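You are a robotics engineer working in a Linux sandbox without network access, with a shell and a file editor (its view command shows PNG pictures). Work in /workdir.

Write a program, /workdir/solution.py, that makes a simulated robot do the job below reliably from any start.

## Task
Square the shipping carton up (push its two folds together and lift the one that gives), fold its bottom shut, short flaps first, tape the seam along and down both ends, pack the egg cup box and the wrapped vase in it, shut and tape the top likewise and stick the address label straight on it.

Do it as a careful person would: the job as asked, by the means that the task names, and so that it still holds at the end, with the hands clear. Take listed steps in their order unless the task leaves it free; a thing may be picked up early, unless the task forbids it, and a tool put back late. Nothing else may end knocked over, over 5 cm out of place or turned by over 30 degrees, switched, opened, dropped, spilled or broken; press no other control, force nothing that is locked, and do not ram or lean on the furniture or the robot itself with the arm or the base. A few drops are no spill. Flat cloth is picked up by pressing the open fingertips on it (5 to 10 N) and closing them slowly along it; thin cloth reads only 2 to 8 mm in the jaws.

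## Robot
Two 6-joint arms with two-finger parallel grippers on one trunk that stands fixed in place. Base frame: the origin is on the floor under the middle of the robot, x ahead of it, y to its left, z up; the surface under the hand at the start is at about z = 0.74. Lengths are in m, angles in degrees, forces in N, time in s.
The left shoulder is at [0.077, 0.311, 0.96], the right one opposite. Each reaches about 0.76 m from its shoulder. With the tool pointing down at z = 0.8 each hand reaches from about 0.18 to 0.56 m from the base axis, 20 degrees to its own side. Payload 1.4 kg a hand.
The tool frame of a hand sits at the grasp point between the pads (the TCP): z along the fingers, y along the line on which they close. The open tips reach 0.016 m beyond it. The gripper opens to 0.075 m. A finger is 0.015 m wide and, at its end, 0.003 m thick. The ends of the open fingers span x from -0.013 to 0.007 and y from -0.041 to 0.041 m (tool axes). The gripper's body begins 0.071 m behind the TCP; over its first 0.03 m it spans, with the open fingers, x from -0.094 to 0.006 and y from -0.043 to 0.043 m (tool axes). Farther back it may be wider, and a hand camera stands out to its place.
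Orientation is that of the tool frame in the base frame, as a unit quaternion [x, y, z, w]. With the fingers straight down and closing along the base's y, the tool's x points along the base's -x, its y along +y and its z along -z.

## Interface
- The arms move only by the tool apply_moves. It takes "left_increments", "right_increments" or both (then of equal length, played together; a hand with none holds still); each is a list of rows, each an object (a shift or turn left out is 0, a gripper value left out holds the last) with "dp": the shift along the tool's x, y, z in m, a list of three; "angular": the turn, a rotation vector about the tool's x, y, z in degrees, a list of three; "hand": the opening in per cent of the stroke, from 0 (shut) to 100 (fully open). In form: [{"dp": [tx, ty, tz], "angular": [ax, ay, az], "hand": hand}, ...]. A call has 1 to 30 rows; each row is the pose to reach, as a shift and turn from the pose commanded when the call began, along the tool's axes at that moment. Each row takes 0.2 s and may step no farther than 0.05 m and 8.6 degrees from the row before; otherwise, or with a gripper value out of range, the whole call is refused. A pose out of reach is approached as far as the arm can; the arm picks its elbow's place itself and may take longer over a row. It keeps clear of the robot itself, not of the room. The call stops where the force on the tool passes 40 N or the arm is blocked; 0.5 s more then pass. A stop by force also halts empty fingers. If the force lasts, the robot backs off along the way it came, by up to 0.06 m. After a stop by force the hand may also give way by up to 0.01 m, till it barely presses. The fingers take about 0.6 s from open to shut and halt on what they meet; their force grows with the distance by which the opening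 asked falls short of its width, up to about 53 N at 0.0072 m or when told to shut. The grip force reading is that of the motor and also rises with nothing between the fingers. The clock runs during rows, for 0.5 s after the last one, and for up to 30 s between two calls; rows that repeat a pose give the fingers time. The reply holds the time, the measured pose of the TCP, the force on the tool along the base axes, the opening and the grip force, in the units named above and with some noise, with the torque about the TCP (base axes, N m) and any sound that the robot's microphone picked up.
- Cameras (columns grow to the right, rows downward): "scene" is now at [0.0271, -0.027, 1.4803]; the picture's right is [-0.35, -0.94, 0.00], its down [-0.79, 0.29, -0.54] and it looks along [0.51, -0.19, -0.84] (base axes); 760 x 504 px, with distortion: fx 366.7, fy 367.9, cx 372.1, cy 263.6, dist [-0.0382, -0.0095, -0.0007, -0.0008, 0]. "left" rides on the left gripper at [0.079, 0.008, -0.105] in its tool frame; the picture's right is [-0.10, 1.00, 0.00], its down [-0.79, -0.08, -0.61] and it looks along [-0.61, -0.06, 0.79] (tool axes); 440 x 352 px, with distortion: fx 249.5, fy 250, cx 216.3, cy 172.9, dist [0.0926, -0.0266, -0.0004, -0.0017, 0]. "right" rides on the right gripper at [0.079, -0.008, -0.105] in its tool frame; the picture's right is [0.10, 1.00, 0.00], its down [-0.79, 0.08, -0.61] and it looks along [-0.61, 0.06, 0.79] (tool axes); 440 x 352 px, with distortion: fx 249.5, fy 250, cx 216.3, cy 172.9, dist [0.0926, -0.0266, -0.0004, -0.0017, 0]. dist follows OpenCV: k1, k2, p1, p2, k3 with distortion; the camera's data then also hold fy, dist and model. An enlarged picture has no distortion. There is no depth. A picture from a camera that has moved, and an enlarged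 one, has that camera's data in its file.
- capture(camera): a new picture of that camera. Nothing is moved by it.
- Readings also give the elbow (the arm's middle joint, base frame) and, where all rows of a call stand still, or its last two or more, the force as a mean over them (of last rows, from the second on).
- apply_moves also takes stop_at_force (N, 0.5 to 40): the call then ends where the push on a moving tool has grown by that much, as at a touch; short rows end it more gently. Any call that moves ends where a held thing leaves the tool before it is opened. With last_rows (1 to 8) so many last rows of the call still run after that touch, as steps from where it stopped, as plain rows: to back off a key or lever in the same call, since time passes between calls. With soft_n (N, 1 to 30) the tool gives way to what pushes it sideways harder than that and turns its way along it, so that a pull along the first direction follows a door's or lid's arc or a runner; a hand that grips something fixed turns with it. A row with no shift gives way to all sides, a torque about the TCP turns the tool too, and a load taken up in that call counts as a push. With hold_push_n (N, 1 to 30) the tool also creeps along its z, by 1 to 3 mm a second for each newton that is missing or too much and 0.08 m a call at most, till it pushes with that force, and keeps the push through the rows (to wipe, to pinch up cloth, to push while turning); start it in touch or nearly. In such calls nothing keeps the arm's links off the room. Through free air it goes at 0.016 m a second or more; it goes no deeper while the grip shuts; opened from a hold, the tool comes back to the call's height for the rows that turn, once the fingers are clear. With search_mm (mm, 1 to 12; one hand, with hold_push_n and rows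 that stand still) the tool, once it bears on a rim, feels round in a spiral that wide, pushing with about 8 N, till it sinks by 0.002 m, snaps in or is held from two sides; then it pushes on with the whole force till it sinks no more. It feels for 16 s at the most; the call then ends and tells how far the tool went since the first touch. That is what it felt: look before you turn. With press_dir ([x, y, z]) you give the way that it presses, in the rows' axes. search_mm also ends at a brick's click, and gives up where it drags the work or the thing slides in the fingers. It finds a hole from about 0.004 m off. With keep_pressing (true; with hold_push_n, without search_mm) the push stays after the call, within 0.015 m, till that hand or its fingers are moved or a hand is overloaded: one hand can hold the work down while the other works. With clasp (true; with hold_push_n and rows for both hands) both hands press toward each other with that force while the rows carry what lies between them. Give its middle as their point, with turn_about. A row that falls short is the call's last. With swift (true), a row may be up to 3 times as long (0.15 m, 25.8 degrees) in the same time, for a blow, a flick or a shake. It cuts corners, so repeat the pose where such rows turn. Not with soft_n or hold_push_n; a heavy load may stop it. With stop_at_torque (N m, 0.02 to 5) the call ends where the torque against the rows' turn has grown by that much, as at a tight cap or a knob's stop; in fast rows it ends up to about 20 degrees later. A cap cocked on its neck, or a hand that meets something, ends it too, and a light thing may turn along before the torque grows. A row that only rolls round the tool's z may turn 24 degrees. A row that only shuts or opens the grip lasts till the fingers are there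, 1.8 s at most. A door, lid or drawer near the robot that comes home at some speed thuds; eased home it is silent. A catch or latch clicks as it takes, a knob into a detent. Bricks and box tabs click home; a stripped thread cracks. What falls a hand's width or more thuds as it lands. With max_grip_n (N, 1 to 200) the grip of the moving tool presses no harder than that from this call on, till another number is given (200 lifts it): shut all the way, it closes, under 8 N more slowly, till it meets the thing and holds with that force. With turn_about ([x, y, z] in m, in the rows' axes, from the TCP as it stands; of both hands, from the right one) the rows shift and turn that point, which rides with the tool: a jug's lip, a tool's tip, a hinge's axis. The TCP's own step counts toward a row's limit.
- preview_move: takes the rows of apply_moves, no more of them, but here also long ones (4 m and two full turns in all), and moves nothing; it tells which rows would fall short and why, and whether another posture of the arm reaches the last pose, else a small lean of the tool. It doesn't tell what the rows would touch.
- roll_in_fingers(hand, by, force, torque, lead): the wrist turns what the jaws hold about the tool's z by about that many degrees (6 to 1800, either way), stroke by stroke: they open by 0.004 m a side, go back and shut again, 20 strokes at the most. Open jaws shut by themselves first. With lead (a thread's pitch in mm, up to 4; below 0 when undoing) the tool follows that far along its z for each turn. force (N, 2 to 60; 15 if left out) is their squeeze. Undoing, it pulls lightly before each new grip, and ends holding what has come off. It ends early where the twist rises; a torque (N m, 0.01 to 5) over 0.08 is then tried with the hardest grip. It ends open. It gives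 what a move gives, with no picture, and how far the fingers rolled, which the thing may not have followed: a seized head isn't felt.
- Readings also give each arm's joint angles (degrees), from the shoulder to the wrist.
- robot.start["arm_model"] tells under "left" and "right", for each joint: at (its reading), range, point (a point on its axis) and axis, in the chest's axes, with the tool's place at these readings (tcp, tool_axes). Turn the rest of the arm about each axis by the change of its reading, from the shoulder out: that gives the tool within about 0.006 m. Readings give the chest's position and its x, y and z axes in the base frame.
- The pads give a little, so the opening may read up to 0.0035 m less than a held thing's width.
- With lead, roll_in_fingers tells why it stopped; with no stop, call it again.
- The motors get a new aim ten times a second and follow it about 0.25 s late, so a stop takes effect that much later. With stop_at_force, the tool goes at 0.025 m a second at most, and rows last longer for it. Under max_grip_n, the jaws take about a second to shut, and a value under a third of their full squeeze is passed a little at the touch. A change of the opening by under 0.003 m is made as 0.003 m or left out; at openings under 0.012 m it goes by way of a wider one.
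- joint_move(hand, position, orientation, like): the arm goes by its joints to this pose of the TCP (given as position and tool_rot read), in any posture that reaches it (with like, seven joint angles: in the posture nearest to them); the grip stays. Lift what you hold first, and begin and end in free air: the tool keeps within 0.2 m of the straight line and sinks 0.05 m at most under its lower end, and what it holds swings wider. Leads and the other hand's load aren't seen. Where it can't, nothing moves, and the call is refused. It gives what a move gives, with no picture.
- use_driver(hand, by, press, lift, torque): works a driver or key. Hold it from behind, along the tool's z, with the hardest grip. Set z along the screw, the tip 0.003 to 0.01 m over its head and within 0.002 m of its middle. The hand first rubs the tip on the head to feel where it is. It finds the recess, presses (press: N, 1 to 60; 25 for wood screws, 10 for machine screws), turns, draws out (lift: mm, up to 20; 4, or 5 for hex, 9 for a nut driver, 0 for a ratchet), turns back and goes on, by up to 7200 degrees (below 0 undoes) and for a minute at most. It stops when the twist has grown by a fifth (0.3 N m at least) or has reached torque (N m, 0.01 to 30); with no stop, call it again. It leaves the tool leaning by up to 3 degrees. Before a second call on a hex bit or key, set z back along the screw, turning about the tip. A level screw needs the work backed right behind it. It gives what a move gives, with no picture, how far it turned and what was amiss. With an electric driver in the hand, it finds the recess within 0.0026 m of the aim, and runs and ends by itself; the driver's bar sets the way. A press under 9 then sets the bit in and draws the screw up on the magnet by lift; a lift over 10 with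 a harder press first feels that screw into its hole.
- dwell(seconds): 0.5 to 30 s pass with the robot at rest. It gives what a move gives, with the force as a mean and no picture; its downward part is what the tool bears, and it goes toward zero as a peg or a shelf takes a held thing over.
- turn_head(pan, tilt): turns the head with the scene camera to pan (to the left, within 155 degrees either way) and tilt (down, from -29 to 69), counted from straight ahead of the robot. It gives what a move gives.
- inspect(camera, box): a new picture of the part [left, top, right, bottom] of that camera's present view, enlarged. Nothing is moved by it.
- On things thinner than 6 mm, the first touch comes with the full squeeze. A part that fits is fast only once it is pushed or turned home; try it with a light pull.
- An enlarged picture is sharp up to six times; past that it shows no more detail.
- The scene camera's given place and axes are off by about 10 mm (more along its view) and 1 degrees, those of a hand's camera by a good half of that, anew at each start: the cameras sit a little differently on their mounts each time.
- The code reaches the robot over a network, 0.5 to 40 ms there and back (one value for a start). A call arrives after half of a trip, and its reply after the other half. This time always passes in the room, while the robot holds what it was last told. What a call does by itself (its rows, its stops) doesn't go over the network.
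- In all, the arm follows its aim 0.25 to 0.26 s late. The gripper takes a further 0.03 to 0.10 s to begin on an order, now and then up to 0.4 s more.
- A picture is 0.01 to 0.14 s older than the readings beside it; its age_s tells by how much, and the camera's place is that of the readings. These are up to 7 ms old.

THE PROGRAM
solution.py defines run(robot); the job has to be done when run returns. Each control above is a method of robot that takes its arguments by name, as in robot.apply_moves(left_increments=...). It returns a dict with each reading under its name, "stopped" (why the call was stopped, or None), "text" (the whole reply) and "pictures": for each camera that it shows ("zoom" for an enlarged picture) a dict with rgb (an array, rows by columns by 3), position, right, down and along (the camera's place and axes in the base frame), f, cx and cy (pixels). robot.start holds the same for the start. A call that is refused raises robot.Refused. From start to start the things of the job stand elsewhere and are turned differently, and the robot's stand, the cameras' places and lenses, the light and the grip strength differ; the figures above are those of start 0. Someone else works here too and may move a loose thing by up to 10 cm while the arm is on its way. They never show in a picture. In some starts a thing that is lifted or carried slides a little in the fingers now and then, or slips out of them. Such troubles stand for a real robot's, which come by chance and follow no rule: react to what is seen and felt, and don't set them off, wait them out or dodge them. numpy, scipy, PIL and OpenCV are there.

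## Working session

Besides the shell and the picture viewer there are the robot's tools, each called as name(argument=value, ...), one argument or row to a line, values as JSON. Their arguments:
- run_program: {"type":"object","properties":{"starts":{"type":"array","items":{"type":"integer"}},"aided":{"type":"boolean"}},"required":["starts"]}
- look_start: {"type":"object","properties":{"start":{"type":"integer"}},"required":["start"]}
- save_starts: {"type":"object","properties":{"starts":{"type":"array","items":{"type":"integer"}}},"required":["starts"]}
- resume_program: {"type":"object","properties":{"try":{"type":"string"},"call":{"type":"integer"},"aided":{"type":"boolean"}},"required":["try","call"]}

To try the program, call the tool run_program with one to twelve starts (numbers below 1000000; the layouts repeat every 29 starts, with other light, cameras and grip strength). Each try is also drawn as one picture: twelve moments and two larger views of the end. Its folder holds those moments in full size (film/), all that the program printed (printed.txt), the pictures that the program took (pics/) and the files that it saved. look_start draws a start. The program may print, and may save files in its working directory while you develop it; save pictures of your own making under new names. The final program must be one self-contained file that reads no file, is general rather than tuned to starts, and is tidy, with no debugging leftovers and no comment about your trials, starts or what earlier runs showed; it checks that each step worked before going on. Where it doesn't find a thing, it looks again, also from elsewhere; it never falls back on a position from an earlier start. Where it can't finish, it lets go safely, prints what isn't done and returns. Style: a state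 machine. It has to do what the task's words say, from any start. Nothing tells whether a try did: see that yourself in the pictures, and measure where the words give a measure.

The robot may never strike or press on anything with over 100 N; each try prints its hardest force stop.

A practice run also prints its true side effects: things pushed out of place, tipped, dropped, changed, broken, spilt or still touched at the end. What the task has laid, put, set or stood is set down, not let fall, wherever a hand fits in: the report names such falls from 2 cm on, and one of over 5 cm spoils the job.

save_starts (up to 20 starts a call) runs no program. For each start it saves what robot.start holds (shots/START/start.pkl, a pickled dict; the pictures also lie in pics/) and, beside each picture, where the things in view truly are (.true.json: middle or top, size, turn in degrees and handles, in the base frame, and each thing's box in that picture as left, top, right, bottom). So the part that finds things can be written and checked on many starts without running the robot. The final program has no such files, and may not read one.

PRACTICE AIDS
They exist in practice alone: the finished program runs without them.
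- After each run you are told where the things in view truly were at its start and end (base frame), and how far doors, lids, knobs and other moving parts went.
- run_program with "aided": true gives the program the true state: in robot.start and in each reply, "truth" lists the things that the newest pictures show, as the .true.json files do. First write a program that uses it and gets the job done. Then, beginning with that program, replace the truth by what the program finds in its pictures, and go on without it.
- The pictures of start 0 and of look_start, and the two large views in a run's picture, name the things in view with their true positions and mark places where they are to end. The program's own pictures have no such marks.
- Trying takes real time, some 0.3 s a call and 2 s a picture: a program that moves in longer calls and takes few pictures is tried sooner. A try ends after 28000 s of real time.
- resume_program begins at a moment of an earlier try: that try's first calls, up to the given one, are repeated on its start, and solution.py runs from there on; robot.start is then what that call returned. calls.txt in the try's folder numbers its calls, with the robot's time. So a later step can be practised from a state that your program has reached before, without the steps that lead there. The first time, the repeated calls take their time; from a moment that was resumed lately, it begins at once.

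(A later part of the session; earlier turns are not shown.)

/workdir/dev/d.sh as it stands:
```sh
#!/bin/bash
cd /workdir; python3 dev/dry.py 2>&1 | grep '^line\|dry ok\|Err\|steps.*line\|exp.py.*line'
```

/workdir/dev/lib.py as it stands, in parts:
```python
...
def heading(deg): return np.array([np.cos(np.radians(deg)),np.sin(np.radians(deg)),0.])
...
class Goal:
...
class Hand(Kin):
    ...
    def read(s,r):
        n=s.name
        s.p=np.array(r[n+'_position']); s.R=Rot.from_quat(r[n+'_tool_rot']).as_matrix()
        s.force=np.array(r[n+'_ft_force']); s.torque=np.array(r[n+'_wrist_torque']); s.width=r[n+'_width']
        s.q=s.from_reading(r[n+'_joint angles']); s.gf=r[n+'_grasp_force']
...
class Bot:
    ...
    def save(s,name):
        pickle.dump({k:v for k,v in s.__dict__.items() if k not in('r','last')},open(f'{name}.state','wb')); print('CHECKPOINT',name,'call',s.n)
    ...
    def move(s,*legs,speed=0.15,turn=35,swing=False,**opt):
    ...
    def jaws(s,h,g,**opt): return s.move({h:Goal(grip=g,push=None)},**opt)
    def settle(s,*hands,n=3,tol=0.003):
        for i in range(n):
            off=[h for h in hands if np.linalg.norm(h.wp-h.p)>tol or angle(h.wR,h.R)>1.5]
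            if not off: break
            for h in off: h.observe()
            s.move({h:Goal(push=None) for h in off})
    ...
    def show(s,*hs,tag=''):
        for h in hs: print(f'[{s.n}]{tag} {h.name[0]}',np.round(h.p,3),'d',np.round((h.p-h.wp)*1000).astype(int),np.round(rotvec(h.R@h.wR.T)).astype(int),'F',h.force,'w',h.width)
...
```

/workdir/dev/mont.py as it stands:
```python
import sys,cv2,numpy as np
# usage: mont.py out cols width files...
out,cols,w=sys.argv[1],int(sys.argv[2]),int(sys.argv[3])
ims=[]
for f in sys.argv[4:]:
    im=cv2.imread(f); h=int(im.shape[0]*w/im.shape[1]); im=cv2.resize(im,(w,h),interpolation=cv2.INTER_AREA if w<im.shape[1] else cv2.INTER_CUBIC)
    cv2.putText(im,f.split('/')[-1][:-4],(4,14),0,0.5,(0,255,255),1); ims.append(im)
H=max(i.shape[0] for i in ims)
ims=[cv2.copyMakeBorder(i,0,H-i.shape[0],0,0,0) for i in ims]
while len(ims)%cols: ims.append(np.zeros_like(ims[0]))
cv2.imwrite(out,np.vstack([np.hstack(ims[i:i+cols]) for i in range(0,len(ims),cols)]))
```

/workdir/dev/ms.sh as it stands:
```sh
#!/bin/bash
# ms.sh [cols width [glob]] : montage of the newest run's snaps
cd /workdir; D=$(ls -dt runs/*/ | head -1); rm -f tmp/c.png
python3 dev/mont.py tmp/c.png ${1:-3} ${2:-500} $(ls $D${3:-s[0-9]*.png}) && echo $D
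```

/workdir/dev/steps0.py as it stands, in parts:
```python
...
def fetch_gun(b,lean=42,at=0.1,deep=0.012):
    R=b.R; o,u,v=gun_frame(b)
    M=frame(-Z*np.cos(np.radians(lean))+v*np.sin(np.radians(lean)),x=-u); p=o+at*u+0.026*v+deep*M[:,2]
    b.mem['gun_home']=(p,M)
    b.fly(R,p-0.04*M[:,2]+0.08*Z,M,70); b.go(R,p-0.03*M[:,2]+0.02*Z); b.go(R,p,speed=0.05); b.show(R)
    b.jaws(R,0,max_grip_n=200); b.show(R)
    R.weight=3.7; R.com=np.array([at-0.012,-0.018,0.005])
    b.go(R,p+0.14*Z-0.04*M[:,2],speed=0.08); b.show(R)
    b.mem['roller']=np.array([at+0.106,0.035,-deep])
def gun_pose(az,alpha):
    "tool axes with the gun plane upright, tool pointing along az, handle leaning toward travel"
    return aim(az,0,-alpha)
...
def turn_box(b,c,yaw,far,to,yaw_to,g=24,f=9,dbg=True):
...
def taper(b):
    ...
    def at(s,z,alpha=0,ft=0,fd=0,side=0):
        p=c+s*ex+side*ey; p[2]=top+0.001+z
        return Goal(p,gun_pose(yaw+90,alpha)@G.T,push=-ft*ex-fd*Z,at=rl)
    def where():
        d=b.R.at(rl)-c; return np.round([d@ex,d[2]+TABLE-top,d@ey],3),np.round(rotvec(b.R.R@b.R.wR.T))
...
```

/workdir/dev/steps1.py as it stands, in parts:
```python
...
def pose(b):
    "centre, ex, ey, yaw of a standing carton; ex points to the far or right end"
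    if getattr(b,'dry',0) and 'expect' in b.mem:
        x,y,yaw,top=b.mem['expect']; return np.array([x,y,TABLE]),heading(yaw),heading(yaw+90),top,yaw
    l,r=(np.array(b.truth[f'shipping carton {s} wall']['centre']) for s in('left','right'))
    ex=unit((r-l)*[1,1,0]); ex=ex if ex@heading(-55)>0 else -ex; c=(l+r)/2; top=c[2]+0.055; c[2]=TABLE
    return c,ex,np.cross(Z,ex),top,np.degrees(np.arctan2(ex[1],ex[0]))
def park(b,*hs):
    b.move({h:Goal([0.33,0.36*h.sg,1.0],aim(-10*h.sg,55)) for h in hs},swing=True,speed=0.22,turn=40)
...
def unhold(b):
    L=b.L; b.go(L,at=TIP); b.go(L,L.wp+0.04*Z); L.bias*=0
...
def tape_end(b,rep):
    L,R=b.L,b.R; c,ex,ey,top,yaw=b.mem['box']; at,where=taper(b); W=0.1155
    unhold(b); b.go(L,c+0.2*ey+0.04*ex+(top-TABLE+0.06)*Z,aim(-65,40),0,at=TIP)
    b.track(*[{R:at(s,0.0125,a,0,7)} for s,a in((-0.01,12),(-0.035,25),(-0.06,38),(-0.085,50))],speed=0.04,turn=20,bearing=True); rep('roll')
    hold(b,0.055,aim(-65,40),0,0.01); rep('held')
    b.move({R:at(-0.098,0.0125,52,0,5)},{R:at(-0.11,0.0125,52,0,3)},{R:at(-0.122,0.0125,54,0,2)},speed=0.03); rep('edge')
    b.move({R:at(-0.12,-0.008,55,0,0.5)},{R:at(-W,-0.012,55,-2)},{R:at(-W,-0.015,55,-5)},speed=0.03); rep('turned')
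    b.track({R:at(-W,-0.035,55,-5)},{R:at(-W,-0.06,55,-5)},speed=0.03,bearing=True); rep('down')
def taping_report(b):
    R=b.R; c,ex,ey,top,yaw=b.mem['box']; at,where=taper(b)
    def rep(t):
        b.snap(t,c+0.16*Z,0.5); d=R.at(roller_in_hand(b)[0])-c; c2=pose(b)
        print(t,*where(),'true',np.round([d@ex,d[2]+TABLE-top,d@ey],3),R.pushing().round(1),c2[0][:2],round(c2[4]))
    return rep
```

View /workdir/tmp/c.png

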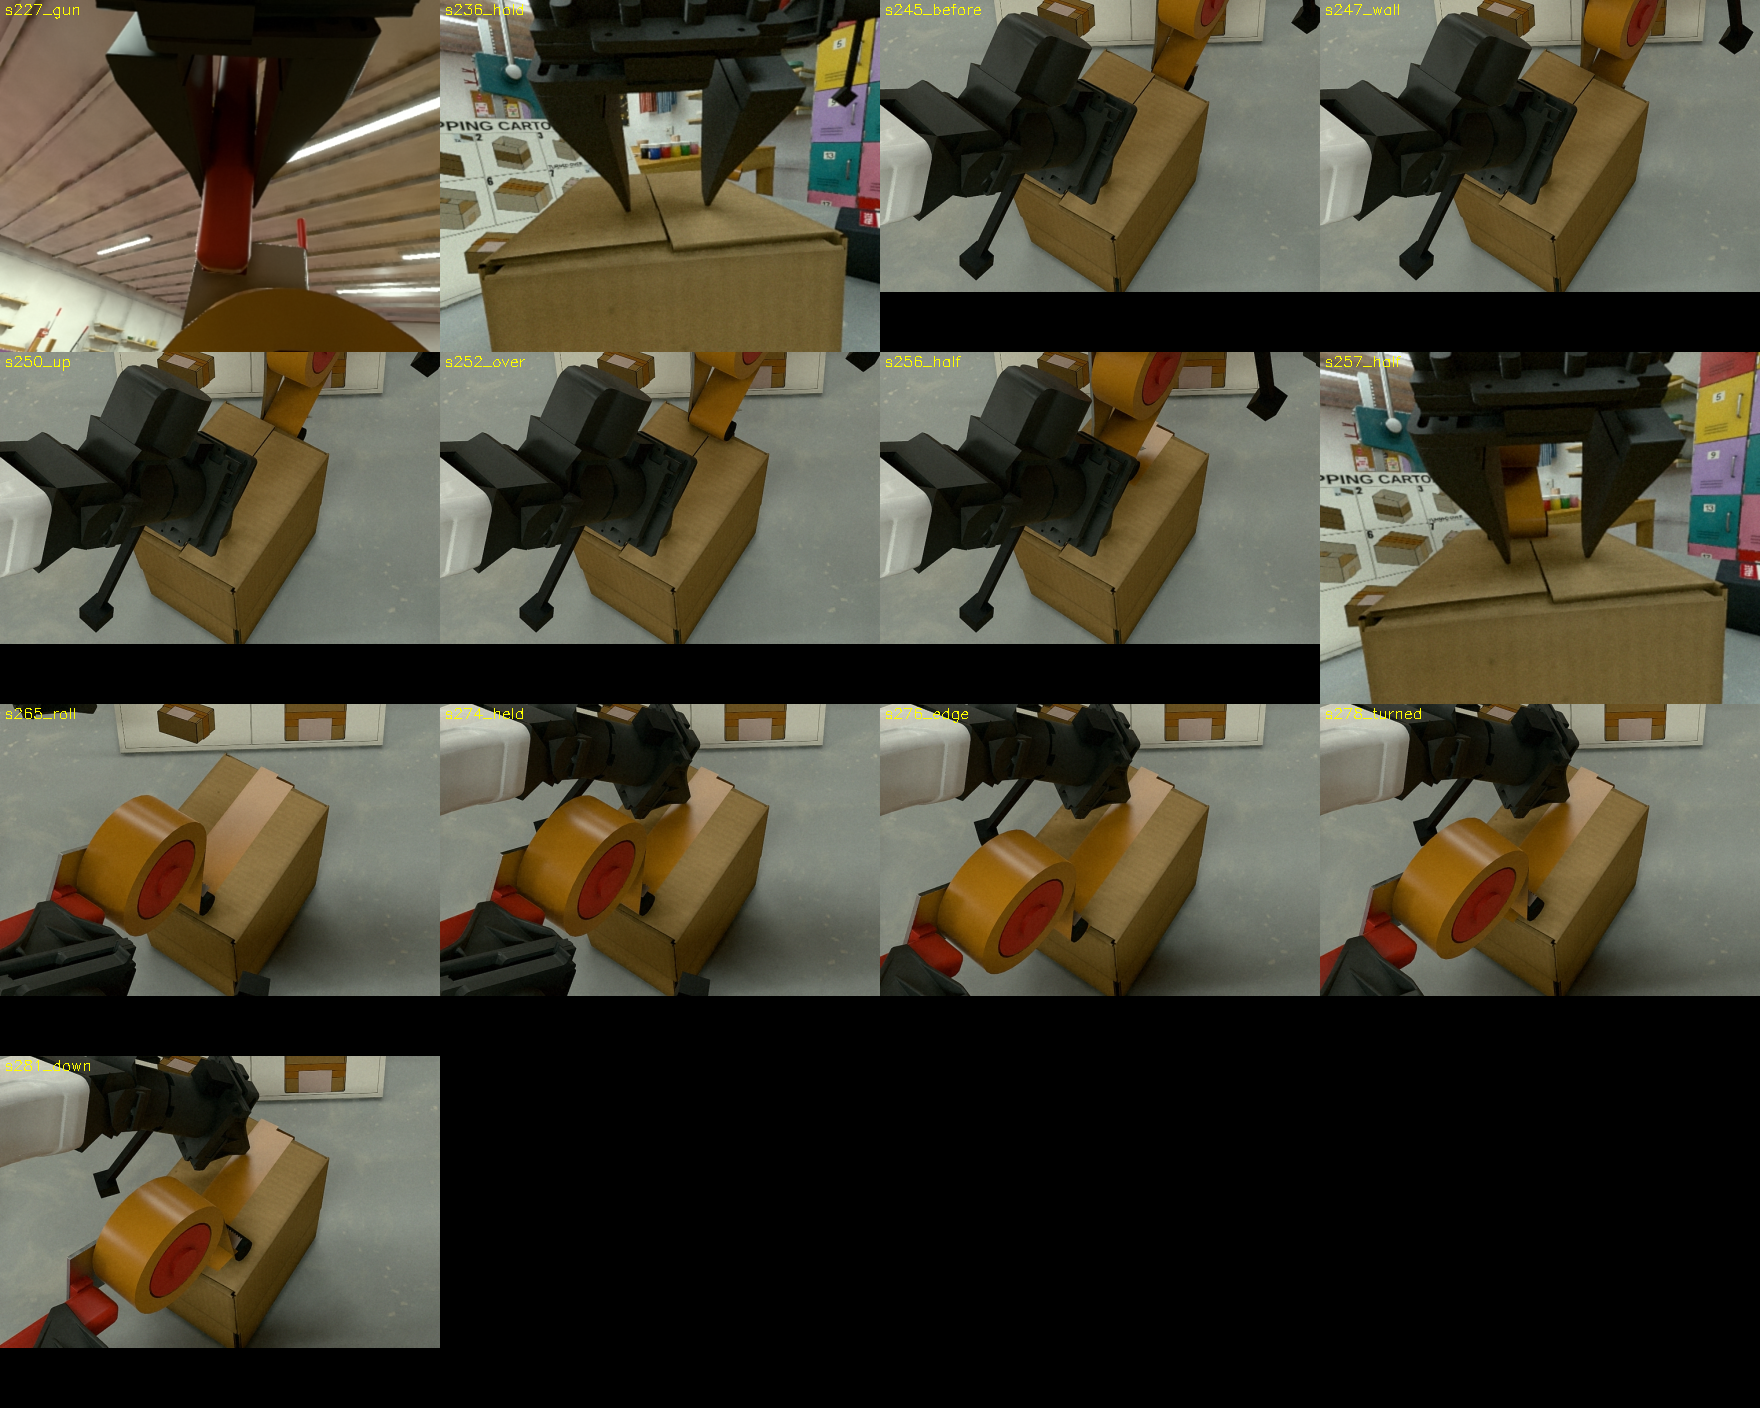

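```bash
cd /workdir
python3 - <<'E'
s=open('dev/steps1.py').read()
a=s.index("    b.move({R:at(-0.098,0.0125,52,0,5)}"); e=s.index("def taping_report")
s=s[:a]+'''def tape_down(b,rep,al=52):
    L,R=b.L,b.R; c,ex,ey,top,yaw=b.mem['box']; at,where=taper(b)
    s,z0,_=where()[0]; z=z0
    b.move({R:at(s,z0,al,0,4)})
    while z>z0-0.009 and s>-0.16:
        s-=0.006; b.track({R:at(s,z0,al,0,4)},speed=0.03,bearing=True); z=where()[0][1]; print(round(s,3),where()[0])
    s,z,_=where()[0]; rep('drop'); z=min(z,z0-0.02)
    b.move({R:at(s,z,al,-1,0.5)},{R:at(s,z,al,-5)},speed=0.03); rep('turned'); s=where()[0][0]
    b.track(*[{R:at(s,k,al+3,-5)} for k in np.linspace(z,z0-0.075,3)[1:]],speed=0.03,bearing=True); rep('down'); b.mem['end']=where()[0]
'''+s[e:]
open('dev/steps1.py','w').write(s)
E
cat > dev/exp.py <<'E'
from steps1 import *
def run(robot):
    b=Bot(robot,'/workdir/runs/059_start0/half.state'); L,R=b.L,b.R
    rep=taping_report(b); at,where=taper(b)
    tape_end(b,rep); b.save('held'); tape_down(b,rep); b.save('down')
    s,z,_=b.mem['end']
    for a in(45,35,25):
        b.track({R:at(s,z,a,-5)},speed=0.03,turn=15,bearing=True); rep(f'a{a}')
    b.move({R:at(s,z,25)},{R:at(s-0.03,z,25)},speed=0.03); rep('out')
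    b.move({R:at(s-0.06,z,25)},speed=0.03); rep('out2')
E
dev/d.sh
```

```text
dry ok
```

resume_program(
  try="059_start0",
  call=257,
  aided=true,
)

```text
start 0: the program ran to its end; ended at 496 s after 38 calls; force stops 0; side effects: pot carton back bottom is still touched; parcel gun is still touched; picture: runs/060_start0/film.png
truly, at the start (base frame, m): shipping carton middle [0.418, -0.008, 0.742], turned -100.0 degrees; egg cup box middle [0.435, 0.176, 0.763], turned -57.0 degrees; shipping carton inside top [0.372, 0.001, 0.813], turned -100.0 degrees; wrapped vase middle [0.605, 0.137, 0.762], turned 7.0 degrees; address label middle [0.317, -0.351, 0.815], turned -76.0 degrees; shipping carton back bottom flap middle [0.305, -0.129, 0.751], turned to 0.0 degrees (shut 90.0, open 0.0); shipping carton back wall middle [0.393, -0.146, 0.751], turned to 178.0 degrees (shut 90.0, open 0.0); shipping carton front bottom flap middle [0.331, 0.008, 0.742], turned to 0.0 degrees (shut 90.0, open 0.0); shipping carton left bottom flap middle [0.34, 0.037, 0.748], turned to 0.0 degrees (shut 90.0, open 0.0); shipping carton back top flap middle [0.48, -0.162, 0.751], turned to 0.0 degrees (shut 90.0, open 0.0); label feeder middle [0.342, -0.344, 0.777], turned -76.0 degrees; shipping carton left wall middle [0.424, 0.022, 0.748], turned to 2.0 degrees (shut 90.0, open 0.0); shipping carton front top flap middle [0.506, -0.024, 0.742], turned to 0.0 degrees (shut 90.0, open 0.0); shipping carton left top flap middle [0.507, 0.006, 0.748], turned to 0.0 degrees (shut 90.0, open 0.0); red tape gun middle [0.593, -0.413, 0.769], turned 114.0 degrees
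truly, at the end (base frame, m): shipping carton middle [0.373, -0.024, 0.864], turned -32.0 degrees; egg cup box middle [0.322, 0.5, 0.763], turned -35.0 degrees; shipping carton inside top [0.411, 0.037, 0.911], turned -32.0 degrees; wrapped vase middle [0.516, 0.472, 0.762], turned 25.0 degrees; address label middle [0.317, -0.351, 0.815], turned -76.0 degrees; shipping carton back bottom flap middle [0.435, 0.064, 0.917], turned to 90.4 degrees (shut 90.0, open 0.0); red tape gun middle [0.382, 0.039, 1.079], turned -48.0 degrees; shipping carton back wall middle [0.454, 0.095, 0.864], turned to 92.8 degrees (shut 90.0, open 0.0); shipping carton front bottom flap middle [0.392, 0.006, 0.917], turned to 90.4 degrees (shut 90.0, open 0.0); shipping carton left bottom flap middle [0.357, 0.069, 0.913], turned to 90.8 degrees (shut 90.0, open 0.0); shipping carton left wall middle [0.327, 0.089, 0.864], turned to 87.2 degrees (shut 90.0, open 0.0); shipping carton front top flap middle [0.374, -0.023, 0.775], turned to 0.9 degrees (shut 90.0, open 0.0); shipping carton left top flap middle [0.327, 0.089, 0.779], turned to -0.0 degrees (shut 90.0, open 0.0); leaflet middle [0.8, 0.016, 0.873], turned -88.0 degrees; label feeder middle [0.342, -0.344, 0.777], turned -76.0 degrees
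truly, parts that move: shipping carton back bottom flap turns from 90 (shut) to 0 (open) degrees: 0 at the start, 0 to 90.4 on the way, 90.4 at the end; shipping carton back wall turns from 90 (shut) to 0 (open) degrees: 178 at the start, 92.7 to 178 on the way, 92.8 at the end; shipping carton front bottom flap turns from 90 (shut) to 0 (open) degrees: 0 at the start, 0 to 90.4 on the way, 90.4 at the end; shipping carton left bottom flap turns from 90 (shut) to 0 (open) degrees: 0 at the start, 0 to 90.8 on the way, 90.8 at the end; shipping carton back top flap turns from 90 (shut) to 0 (open) degrees: 0 at the start, 0 to 1.1 on the way, 0.6 at the end; shipping carton left wall turns from 90 (shut) to 0 (open) degrees: 2 at the start, 2 to 87.3 on the way, 87.2 at the end; shipping carton front top flap turns from 90 (shut) to 0 (open) degrees: 0 at the start, 0 to 1.3 on the way, 0.9 at the end; shipping carton left top flap turns from 90 (shut) to 0 (open) degrees: 0 at the start, 0 to 0 on the way, -0 at the end
  ~ heard: rip
  ~ heard: rip
  ~ heard: rip, rip
  ~ heard: rip
roll [-0.09   0.005 -0.003] [-0.  1.  0.] true [-0.089  0.009 -0.008] [ 2.   3.5 -3.9] [0.414  0.0355] -32
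held [-0.09   0.005 -0.003] [-0.  1.  0.] true [-0.089  0.009 -0.008] [ 1.7  3.4 -4.2] [0.414  0.0355] -32
CHECKPOINT held call 274
-0.096 [-0.098  0.006  0.002]
-0.102 [-0.101  0.006  0.   ]
-0.108 [-0.108  0.006 -0.   ]
  ~ heard: rip
-0.114 [-0.12  -0.01  -0.004]
drop [-0.12  -0.01  -0.004] [-0.  2.  0.] true [-0.12  -0.009 -0.009] [ 1.6  1.2 -1.4] [0.414  0.0355] -32
turned [-0.104  0.007 -0.002] [ 0. -2. -3.] true [-0.106  0.01  -0.01 ] [ 4.7 -1.5 -2.2] [0.414  0.0355] -32
down [-0.042 -0.007 -0.024] [-10. -11.  -5.] true [-0.041  0.005 -0.04 ] [ 2.9  2.7 -7.7] [0.414  0.0355] -32
CHECKPOINT down call 285
  ~ heard: snap
a45 [ 0.012 -0.005 -0.039] [ -3.  -2. -11.] true [ 0.012  0.005 -0.05 ] [ 3.9  4.2 -7.6] [0.4135 0.035 ] -31
a35 [ 0.009  0.003 -0.029] [-5. -4. -7.] true [ 0.007  0.009 -0.044] [ 6.6  6.6 -8. ] [0.4135 0.0355] -32
a25 [-0.004  0.006 -0.008] [-1. -3. -6.] true [-0.01   0.011 -0.029] [ 7.9  7.1 -8.1] [0.414  0.0355] -32
out [-0.008  0.006 -0.007] [-0. -2. -6.] true [-0.013  0.011 -0.029] [-0.4  4.8 -6.1] [0.414  0.0355] -32
out2 [-0.008  0.006 -0.007] [-0. -2. -6.] true [-0.013  0.011 -0.029] [-2.7 -0.2 -4.5] [0.414  0.0355] -32
```

```bash
cd /workdir; dev/ms.sh 4 440
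```

```text
runs/060_start0/
```

View /workdir/tmp/c.png

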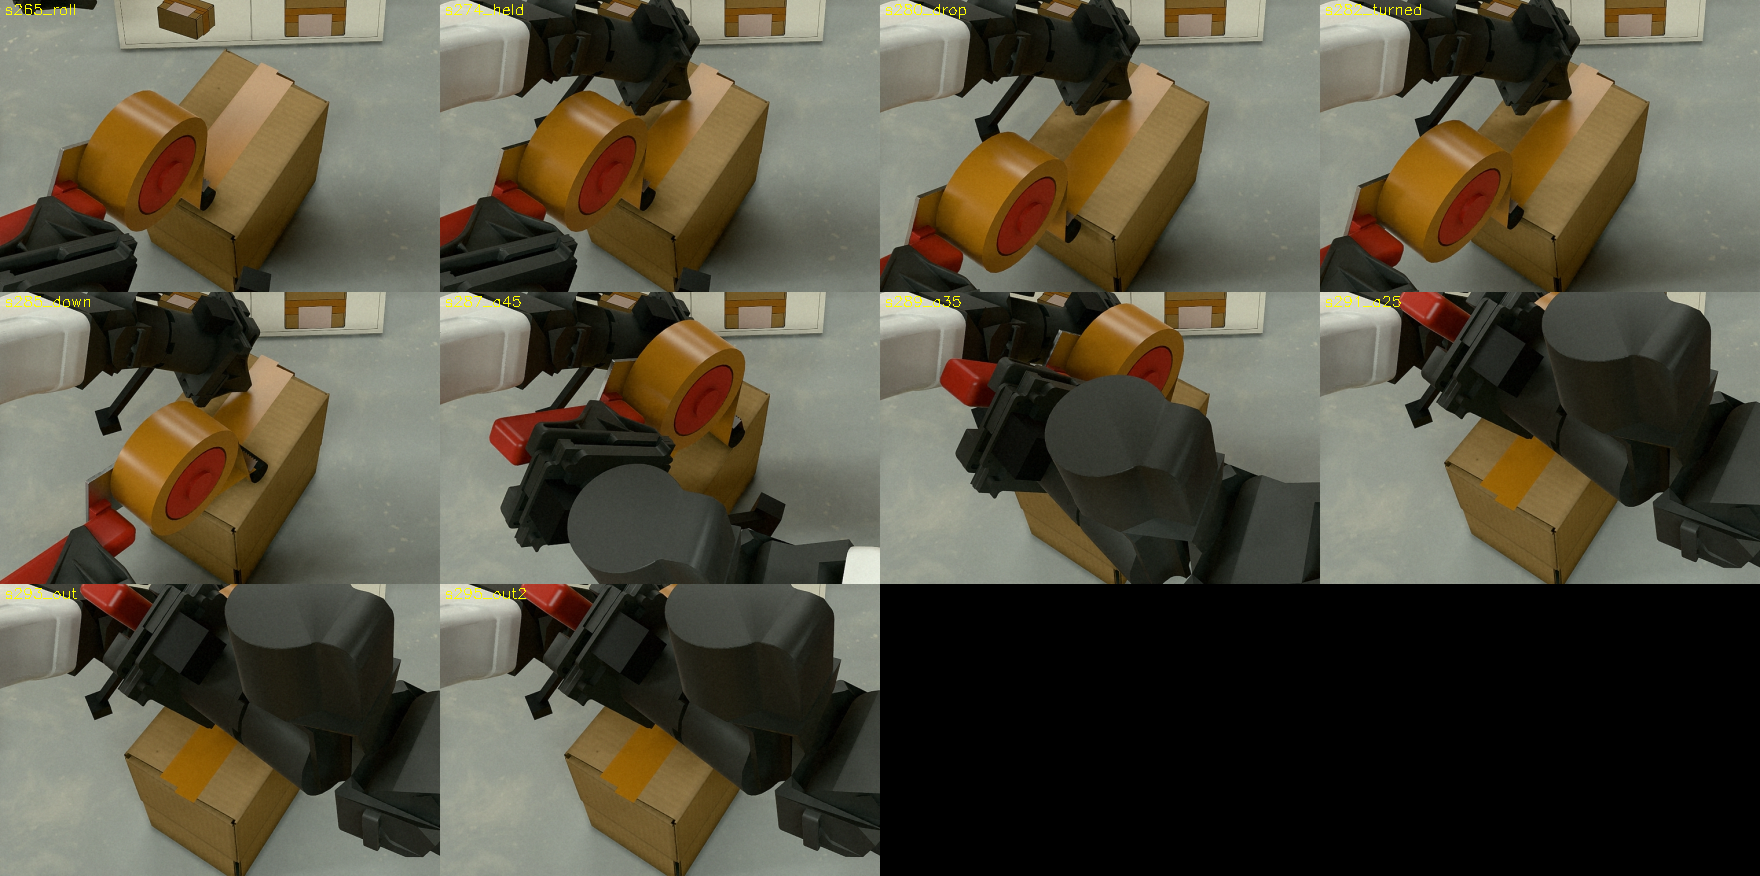

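```bash
cd /workdir; python3 - <<'E'
s=open('dev/steps1.py').read()
a=s.index("    s,z,_=where()[0]; rep('drop')"); e=s.index("def taping_report")
s=s[:a]+'''    s=where()[0][0]; rep('drop')
    b.move({R:at(s-0.003,z0-0.02,al,0,2)},{R:at(s-0.003,z0-0.03,al,-1,1)},speed=0.03); rep('below')
    b.move({R:at(s-0.003,z0-0.033,al,-4.5)},speed=0.03); rep('turned'); s,z,_=where()[0]
    if z>z0-0.02: print('climbed'); return
    b.track(*[{R:at(s,k,al+3,-5)} for k in np.linspace(z,z0-0.075,3)[1:]],speed=0.03,bearing=True); rep('down'); b.mem['end']=where()[0]
'''+s[e:]
open('dev/steps1.py','w').write(s)
E
cat > dev/exp.py <<'E'
from steps1 import *
def run(robot):
    b=Bot(robot,'/workdir/runs/060_start0/held.state'); L,R=b.L,b.R
    rep=taping_report(b); at,where=taper(b)
    tape_down(b,rep); b.save('down')
    s,z,_=b.mem['end']
    for a in(45,35,25):
        b.track({R:at(s,z,a,-5)},speed=0.03,turn=15,bearing=True); rep(f'a{a}')
    b.move({R:at(s,z,25)},{R:at(s-0.03,z,25)},speed=0.03); rep('out')
    b.move({R:at(s-0.06,z,25)},speed=0.03); rep('out2')
    b.move({R:at(s-0.09,z+0.02,15)},speed=0.03); rep('out3')
E
dev/d.sh
```

```text
dry ok
```

resume_program(
  try="060_start0",
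  call=274,
  aided=true,
)

```text
start 0: the program ran to its end; ended at 497 s after 25 calls; force stops 0; side effects: pot carton back bottom is still touched; parcel gun is still touched; picture: runs/061_start0/film.png
truly, at the start (base frame, m): shipping carton middle [0.418, -0.008, 0.742], turned -100.0 degrees; egg cup box middle [0.435, 0.176, 0.763], turned -57.0 degrees; shipping carton inside top [0.372, 0.001, 0.813], turned -100.0 degrees; wrapped vase middle [0.605, 0.137, 0.762], turned 7.0 degrees; address label middle [0.317, -0.351, 0.815], turned -76.0 degrees; shipping carton back bottom flap middle [0.305, -0.129, 0.751], turned to 0.0 degrees (shut 90.0, open 0.0); shipping carton back wall middle [0.393, -0.146, 0.751], turned to 178.0 degrees (shut 90.0, open 0.0); shipping carton front bottom flap middle [0.331, 0.008, 0.742], turned to 0.0 degrees (shut 90.0, open 0.0); shipping carton left bottom flap middle [0.34, 0.037, 0.748], turned to 0.0 degrees (shut 90.0, open 0.0); shipping carton back top flap middle [0.48, -0.162, 0.751], turned to 0.0 degrees (shut 90.0, open 0.0); label feeder middle [0.342, -0.344, 0.777], turned -76.0 degrees; shipping carton left wall middle [0.424, 0.022, 0.748], turned to 2.0 degrees (shut 90.0, open 0.0); shipping carton front top flap middle [0.506, -0.024, 0.742], turned to 0.0 degrees (shut 90.0, open 0.0); shipping carton left top flap middle [0.507, 0.006, 0.748], turned to 0.0 degrees (shut 90.0, open 0.0); red tape gun middle [0.593, -0.413, 0.769], turned 114.0 degrees
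truly, at the end (base frame, m): shipping carton middle [0.375, -0.026, 0.864], turned -31.0 degrees; egg cup box middle [0.322, 0.5, 0.763], turned -35.0 degrees; shipping carton inside top [0.412, 0.036, 0.911], turned -31.0 degrees; wrapped vase middle [0.516, 0.472, 0.762], turned 25.0 degrees; address label middle [0.317, -0.351, 0.815], turned -76.0 degrees; shipping carton right bottom flap middle [0.472, 0.002, 0.913], turned to 90.2 degrees (shut 90.0, open 0.0); shipping carton back bottom flap middle [0.436, 0.064, 0.917], turned to 90.4 degrees (shut 90.0, open 0.0); shipping carton front bottom flap middle [0.394, 0.005, 0.917], turned to 90.3 degrees (shut 90.0, open 0.0); red tape gun middle [0.243, 0.138, 1.001], turned -36.0 degrees; shipping carton right wall middle [0.502, -0.018, 0.864], turned to 87.2 degrees (shut 90.0, open 0.0); shipping carton back wall middle [0.454, 0.094, 0.864], turned to 92.8 degrees (shut 90.0, open 0.0); shipping carton left bottom flap middle [0.357, 0.067, 0.913], turned to 90.8 degrees (shut 90.0, open 0.0); shipping carton left wall middle [0.327, 0.086, 0.864], turned to 87.2 degrees (shut 90.0, open 0.0); shipping carton front top flap middle [0.375, -0.026, 0.775], turned to 0.1 degrees (shut 90.0, open 0.0); shipping carton left top flap middle [0.327, 0.086, 0.779], turned to -0.0 degrees (shut 90.0, open 0.0); leaflet middle [0.8, 0.016, 0.873], turned -88.0 degrees
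truly, parts that move: shipping carton back bottom flap turns from 90 (shut) to 0 (open) degrees: 0 at the start, 0 to 90.4 on the way, 90.4 at the end; shipping carton back wall turns from 90 (shut) to 0 (open) degrees: 178 at the start, 92.7 to 178 on the way, 92.8 at the end; shipping carton front bottom flap turns from 90 (shut) to 0 (open) degrees: 0 at the start, 0 to 90.4 on the way, 90.3 at the end; shipping carton left bottom flap turns from 90 (shut) to 0 (open) degrees: 0 at the start, 0 to 90.8 on the way, 90.8 at the end; shipping carton back top flap turns from 90 (shut) to 0 (open) degrees: 0 at the start, 0 to 0 on the way, 0 at the end; shipping carton left wall turns from 90 (shut) to 0 (open) degrees: 2 at the start, 2 to 87.2 on the way, 87.2 at the end; shipping carton front top flap turns from 90 (shut) to 0 (open) degrees: 0 at the start, 0 to 0.8 on the way, 0.1 at the end; shipping carton left top flap turns from 90 (shut) to 0 (open) degrees: 0 at the start, 0 to 0 on the way, -0 at the end
-0.096 [-0.098  0.006  0.002]
-0.102 [-0.1    0.006  0.   ]
-0.108 [-0.11   0.005  0.   ]
  ~ heard: rip
-0.114 [-0.12  -0.012 -0.005]
drop [-0.12  -0.012 -0.005] [-0.  2.  0.] true [-0.119 -0.01  -0.011] [ 1.7  1.3 -1.3] [0.414  0.0355] -32
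below [-0.12  -0.018 -0.002] [ 1.  0. -2.] true [-0.119 -0.016 -0.009] [ 3.1  2.  -0.6] [0.414  0.0355] -32
turned [-0.115 -0.016 -0.001] [ 1. -1. -2.] true [-0.117 -0.015 -0.007] [ 4.9 -1.8 -0.6] [0.414  0.0355] -32
  ~ heard: rip
  ~ heard: rip
down [-0.115 -0.066  0.   ] [ 0. -1. -1.] true [-0.116 -0.063 -0.006] [ 5.2 -3.6 -1.3] [0.414  0.0355] -32
CHECKPOINT down call 287
a45 [-0.113 -0.066 -0.003] [-0. -1. -1.] true [-0.117 -0.065 -0.008] [ 6.  -2.2 -2.5] [0.414  0.0355] -32
  ~ heard: snap
a35 [-0.112 -0.059  0.001] [ 0. -1. -0.] true [-0.118 -0.059  0.001] [ 6.9 -1.1 -3.1] [0.4155 0.034 ] -31
a25 [-0.116 -0.048  0.011] [ 3. -1.  0.] true [-0.124 -0.048  0.014] [ 8.4  0.3 -4.9] [0.4145 0.034 ] -31
out [-0.148 -0.078 -0.01 ] [-1.  2.  1.] true [-0.15  -0.08  -0.007] [ 1.8  1.2 -1.3] [0.4145 0.034 ] -31
out2 [-0.175 -0.077 -0.011] [-1.  1.  1.] true [-0.178 -0.08  -0.008] [ 2.3  2.1 -1.6] [0.4145 0.034 ] -31
out3 [-0.202 -0.064 -0.013] [-2.  0.  1.] true [-0.21  -0.068 -0.008] [-0.4  0.1 -0.8] [0.4145 0.034 ] -31
```

```bash
cd /workdir; dev/ms.sh 4 440
```

```text
runs/061_start0/
```

View /workdir/tmp/c.png

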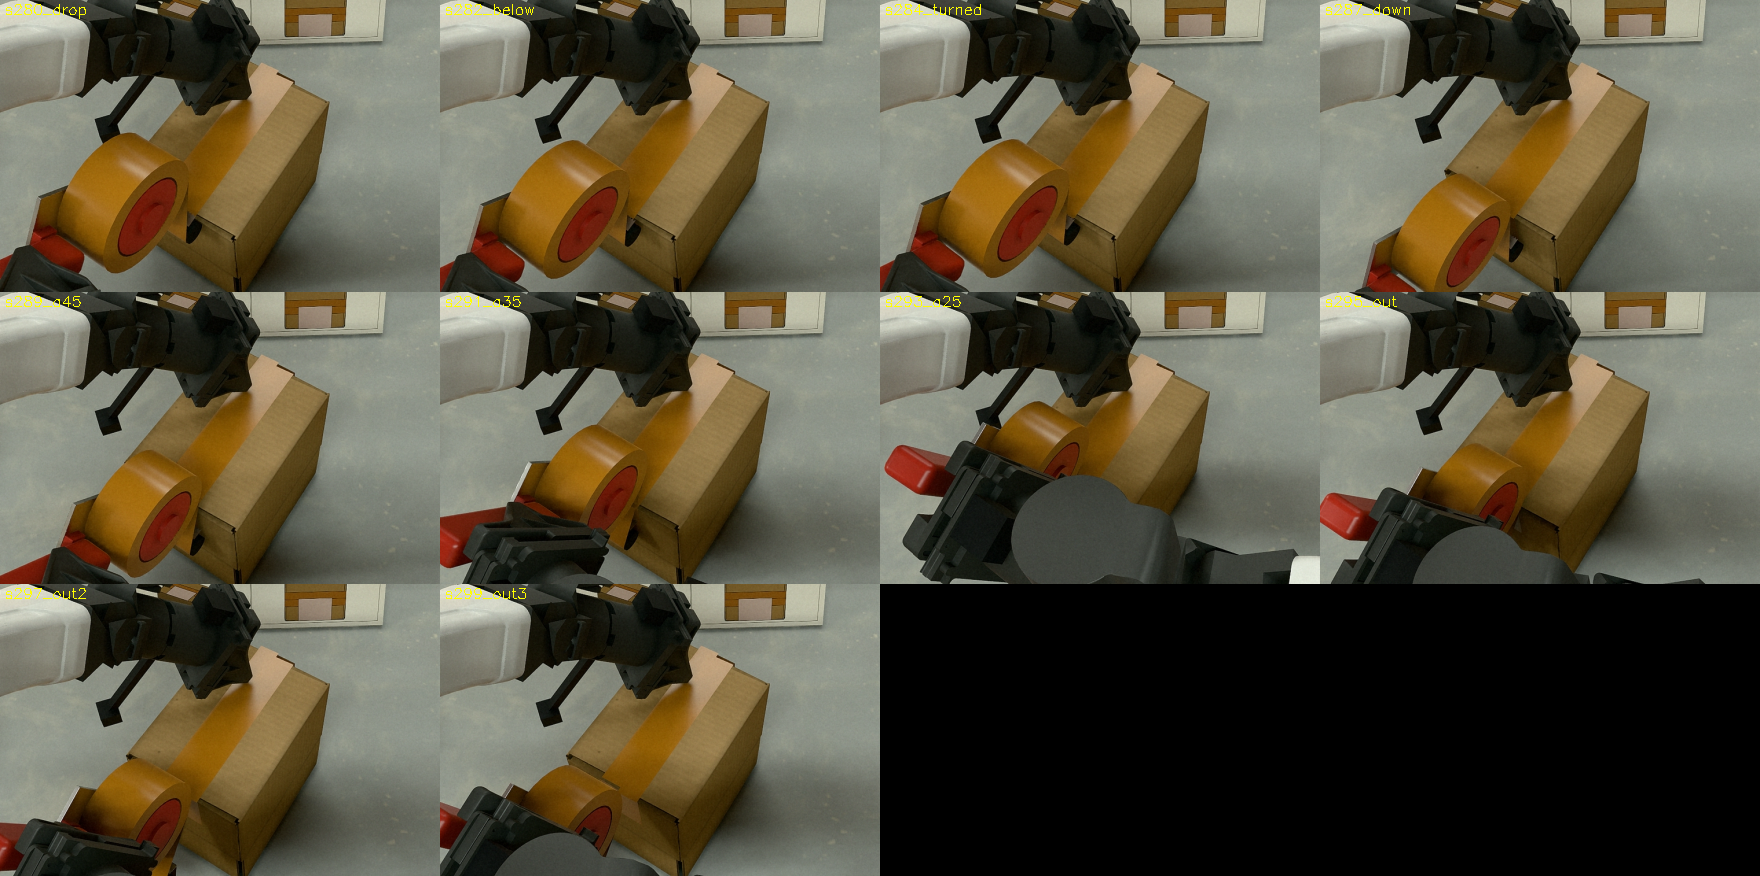

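```bash
cd /workdir
cat >> dev/steps1.py <<'E'
def cut(b,rep):
    L,R=b.L,b.R; at,where=taper(b); s,z,_=b.mem['end']; keep=R.bias.copy()
    for a in(46,39,32,25):
        b.track({R:at(s,z,a,-5)},speed=0.03,turn=15,bearing=True)
        if 'snap' in b.last['text']: break
    print('cut at',a); R.bias=keep
    b.move({R:at(s,z,a)},{R:at(s-0.04,z+0.01,a)},speed=0.04); unhold(b); b.go(L,L.wp+0.15*Y+0.04*Z); park(b,L)
    b.move({R:at(s-0.04,0.06,20)},speed=0.1)
def gun_home(b):
    R=b.R; p,M=b.mem['gun_home']; R.bias*=0
    b.fly(R,[0.45,-0.3,1.1],gun_pose(30,0)); b.fly(R,p+0.16*Z-0.05*M[:,2],M); b.settle(R); b.snap('carry',p,0.5)
    b.go(R,p+0.06*Z,speed=0.04); b.show(R); b.snap('edge',p,0.5); b.jaws(R,0,max_grip_n=8); R.weight=1.5
    b.go(R,p+0.03*Z,speed=0.03); b.show(R); b.snap('edge',p,0.5); R.weight=0; R.bias*=0
    b.go(R,p+0.004*Z,speed=0.03); b.show(R); b.jaws(R,70,max_grip_n=200); b.go(R,p-0.04*M[:,2]+0.02*Z,speed=0.05); b.go(R,p-0.06*M[:,2]+0.12*Z); park(b,R)
    b.snap('home',p,0.5); print(b.tr('red tape gun'))
def twist(b,to,yaw_to,f=3):
    L,R=b.L,b.R; c,ex,ey,top,yaw=pose(b); to=np.r_[to,TABLE]
    def on(t,dz=0,f=0):
        out={}
        for h in(L,R):
            p=c+(to-c)*t-0.065*h.sg*heading(yaw+(yaw_to-yaw)*t); p[2]=top+dz
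            out[h]=Goal(p,aim(-50*h.sg,50),0,push=-f*Z,at=TIP)
        return out
    b.move(on(0,0.05),swing=True,speed=0.22,turn=40); b.settle(L,R); b.move(on(0,0.01),on(0),on(0,0,f),speed=0.04)
    b.track(*[on(t,0,f) for t in(0.2,0.4,0.6,0.8,1,1)],speed=0.06,bearing=True); b.show(L,R)
    L.bias*=0; R.bias*=0; b.move(on(1),on(1,0.06)); b.mem['expect']=(*to[:2],yaw_to,top)
E
cat > dev/exp.py <<'E'
from steps1 import *
def run(robot):
    b=Bot(robot,'/workdir/runs/061_start0/down.state'); L,R=b.L,b.R
    rep=taping_report(b); cut(b,rep); gun_home(b)
    b.snap('taped',[0.42,0.03,0.88],0.35); print(pose(b),b.angles()); b.save('taped')
    twist(b,(0.38,0.0),-90); park(b,L,R); b.snap('twist',[0.4,0.0,0.88],0.4); print(pose(b)); b.save('twisted')
    c,ex,ey,top,yaw=pose(b)
    turn_box(b,c+0.123*Z,yaw,0.073,(0.42,0.0),-90); b.save('lying')
E
dev/d.sh
```

```text
    exp.run(Fake()); print('dry ok')
  File "/workdir/dev/exp.py", line 4, in run
  File "/workdir/dev/steps1.py", line 79, in cut
KeyError: 'text'
```

```bash
cd /workdir; sed -i "s/b.last\['text'\]/b.last.get('text','')/" dev/steps1.py; dev/d.sh
```

```text
line 85 right margin -5 [ 0.6098 -0.4702  0.9629] [-29.  66.  20.  67.  35.  48.]
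line 86 right margin 0 [ 0.6162 -0.4712  0.9769] [-29.  62.  25.  62.  35.  48.]
dry ok
```

```bash
cd /workdir; sed -i "s/b.fly(R,p+0.16\*Z-0.05\*M\[:,2\],M)/b.fly(R,p+0.08*Z-0.06*M[:,2],M)/; s/b.go(R,p-0.06\*M\[:,2\]+0.12\*Z); park/b.go(R,p-0.09*M[:,2]+0.06*Z); park/" dev/steps1.py; dev/d.sh
```

```text
dry ok
```

resume_program(
  try="061_start0",
  call=287,
  aided=true,
)

```text
start 0: the program crashed; ended at 540 s after 37 calls; force stops 0; side effects: none; picture: runs/062_start0/film.png
truly, at the start (base frame, m): shipping carton middle [0.418, -0.008, 0.742], turned -100.0 degrees; egg cup box middle [0.435, 0.176, 0.763], turned -57.0 degrees; shipping carton inside top [0.372, 0.001, 0.813], turned -100.0 degrees; wrapped vase middle [0.605, 0.137, 0.762], turned 7.0 degrees; address label middle [0.317, -0.351, 0.815], turned -76.0 degrees; shipping carton back bottom flap middle [0.305, -0.129, 0.751], turned to 0.0 degrees (shut 90.0, open 0.0); shipping carton back wall middle [0.393, -0.146, 0.751], turned to 178.0 degrees (shut 90.0, open 0.0); shipping carton front bottom flap middle [0.331, 0.008, 0.742], turned to 0.0 degrees (shut 90.0, open 0.0); shipping carton left bottom flap middle [0.34, 0.037, 0.748], turned to 0.0 degrees (shut 90.0, open 0.0); shipping carton back top flap middle [0.48, -0.162, 0.751], turned to 0.0 degrees (shut 90.0, open 0.0); label feeder middle [0.342, -0.344, 0.777], turned -76.0 degrees; shipping carton left wall middle [0.424, 0.022, 0.748], turned to 2.0 degrees (shut 90.0, open 0.0); shipping carton front top flap middle [0.506, -0.024, 0.742], turned to 0.0 degrees (shut 90.0, open 0.0); shipping carton left top flap middle [0.507, 0.006, 0.748], turned to 0.0 degrees (shut 90.0, open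 0.0); red tape gun middle [0.593, -0.413, 0.769], turned 114.0 degrees
truly, at the end (base frame, m): shipping carton middle [0.358, -0.03, 0.864], turned -53.0 degrees; egg cup box middle [0.322, 0.5, 0.763], turned -35.0 degrees; shipping carton inside top [0.415, 0.012, 0.911], turned -53.0 degrees; wrapped vase middle [0.516, 0.472, 0.762], turned 25.0 degrees; address label middle [0.317, -0.351, 0.815], turned -76.0 degrees; label feeder middle [0.342, -0.344, 0.777], turned -76.0 degrees; shipping carton left wall middle [0.356, 0.092, 0.864], turned to 87.2 degrees (shut 90.0, open 0.0); shipping carton left bottom flap middle [0.376, 0.062, 0.913], turned to 90.7 degrees (shut 90.0, open 0.0); shipping carton left top flap middle [0.356, 0.092, 0.779], turned to -0.0 degrees (shut 90.0, open 0.0); shipping carton right wall middle [0.478, -0.072, 0.864], turned to 87.2 degrees (shut 90.0, open 0.0); shipping carton right bottom flap middle [0.458, -0.042, 0.913], turned to 90.0 degrees (shut 90.0, open 0.0); shipping carton back bottom flap middle [0.448, 0.029, 0.917], turned to 90.3 degrees (shut 90.0, open 0.0); shipping carton back wall middle [0.477, 0.05, 0.864], turned to 92.8 degrees (shut 90.0, open 0.0); red tape gun middle [0.63, -0.396, 0.769], turned 118.0 degrees; shipping carton front bottom flap middle [0.386, -0.009, 0.917], turned to 90.3 degrees (shut 90.0, open 0.0); shipping carton right top flap middle [0.478, -0.072, 0.779], turned to -0.0 degrees (shut 90.0, open 0.0)
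truly, parts that move: shipping carton back bottom flap turns from 90 (shut) to 0 (open) degrees: 0 at the start, 0 to 90.4 on the way, 90.3 at the end; shipping carton back wall turns from 90 (shut) to 0 (open) degrees: 178 at the start, 92.8 to 178 on the way, 92.8 at the end; shipping carton front bottom flap turns from 90 (shut) to 0 (open) degrees: 0 at the start, 0 to 90.3 on the way, 90.3 at the end; shipping carton left bottom flap turns from 90 (shut) to 0 (open) degrees: 0 at the start, 0 to 90.8 on the way, 90.7 at the end; shipping carton back top flap turns from 90 (shut) to 0 (open) degrees: 0 at the start, 0 to 0 on the way, 0 at the end; shipping carton left wall turns from 90 (shut) to 0 (open) degrees: 2 at the start, 2 to 87.2 on the way, 87.2 at the end; shipping carton front top flap turns from 90 (shut) to 0 (open) degrees: 0 at the start, -0.3 to 1.7 on the way, -0.3 at the end; shipping carton left top flap turns from 90 (shut) to 0 (open) degrees: 0 at the start, 0 to 0 on the way, -0 at the end
  ~ heard: snap
cut at 39
[300] r [ 0.643 -0.463  0.834] d [ 1  0 14] [ 1  0 -1] F [-5.4  2.1 -0.2] w 0.0218
[303] r [ 0.654 -0.464  0.817] d [12 -2 27] [ 2 -2 -2] F [-0.7 -0.2  2.5] w 0.0225
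[305] r [ 0.663 -0.463  0.798] d [20 -1 34] [ 2 -5 -2] F [-0.2 -0.2  7.2] w 0.0244
{'centre': [0.63, -0.396, 0.769], 'yaw': 118.0, 'tilt': 0, 'foot_top_z': [0.74, 0.798], 'handles': [[0.689, -0.471, 0.769]], 'size': [0.307, 0.125, 0.058]}
(array([0.415, 0.034, 0.74 ]), array([ 0.854 , -0.5203,  0.    ]), array([ 0.5203,  0.854 , -0.    ]), np.float64(0.919), np.float64(-31.34958086524301)) back B=90 front B=90 left B=90 left wall=87 right B=90
CHECKPOINT taped call 311
[321] l [0.374 0.074 0.931] d [0 1 0] [0 0 0] F [-3.1  1.4  4.8] w 0.0
[321] r [ 0.363 -0.08   0.919] d [-11  -7 -13] [-2  3  0] F [ 0.1  0.1 -0.1] w 0.0
(array([0.417, 0.01 , 0.74 ]), array([ 0.5969, -0.8023,  0.    ]), array([ 0.8023,  0.5969, -0.    ]), np.float64(0.919), np.float64(-53.354350835379684))
CHECKPOINT twisted call 324
Traceback (most recent call last):
  File "solution.py", line 5, in run
    exp.run(robot)
    ~~~~~~~^^^^^^^
  File "/workdir/dev/exp.py", line 8, in run
    turn_box(b,c+0.123*Z,yaw,0.073,(0.42,0.0),-90); b.save('lying')
    ~~~~~~~~^^^^^^^^^^^^^^^^^^^^^^^^^^^^^^^^^^^^^^
  File "/workdir/dev/steps0.py", line 94, in turn_box
    b.move(leg(c+0.1*Z,yaw,50,0.04),swing=True,speed=0.22,turn=40); b.move(leg(c,yaw,35,0.03)); b.settle(L,R)
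    ~~~~~~^^^^^^^^^^^^^^^^^^^^^^^^^^^^^^^^^^^^^^^^^^^^^^^^^^^^^^^^
  File "/workdir/dev/lib.py", line 131, in move
    if q1 is None: raise RuntimeError('unreachable %s %s'%(h.name,p1))
                   ^^^^^^^^^^^^^^^^^^^^^^^^^^^^^^^^^^^^^^^^^^^^^^^^^^^
RuntimeError: unreachable right [ 0.5089 -0.1206  0.968 ]
```

```bash
cd /workdir; dev/ms.sh 3 600
```

```text
runs/062_start0/
```

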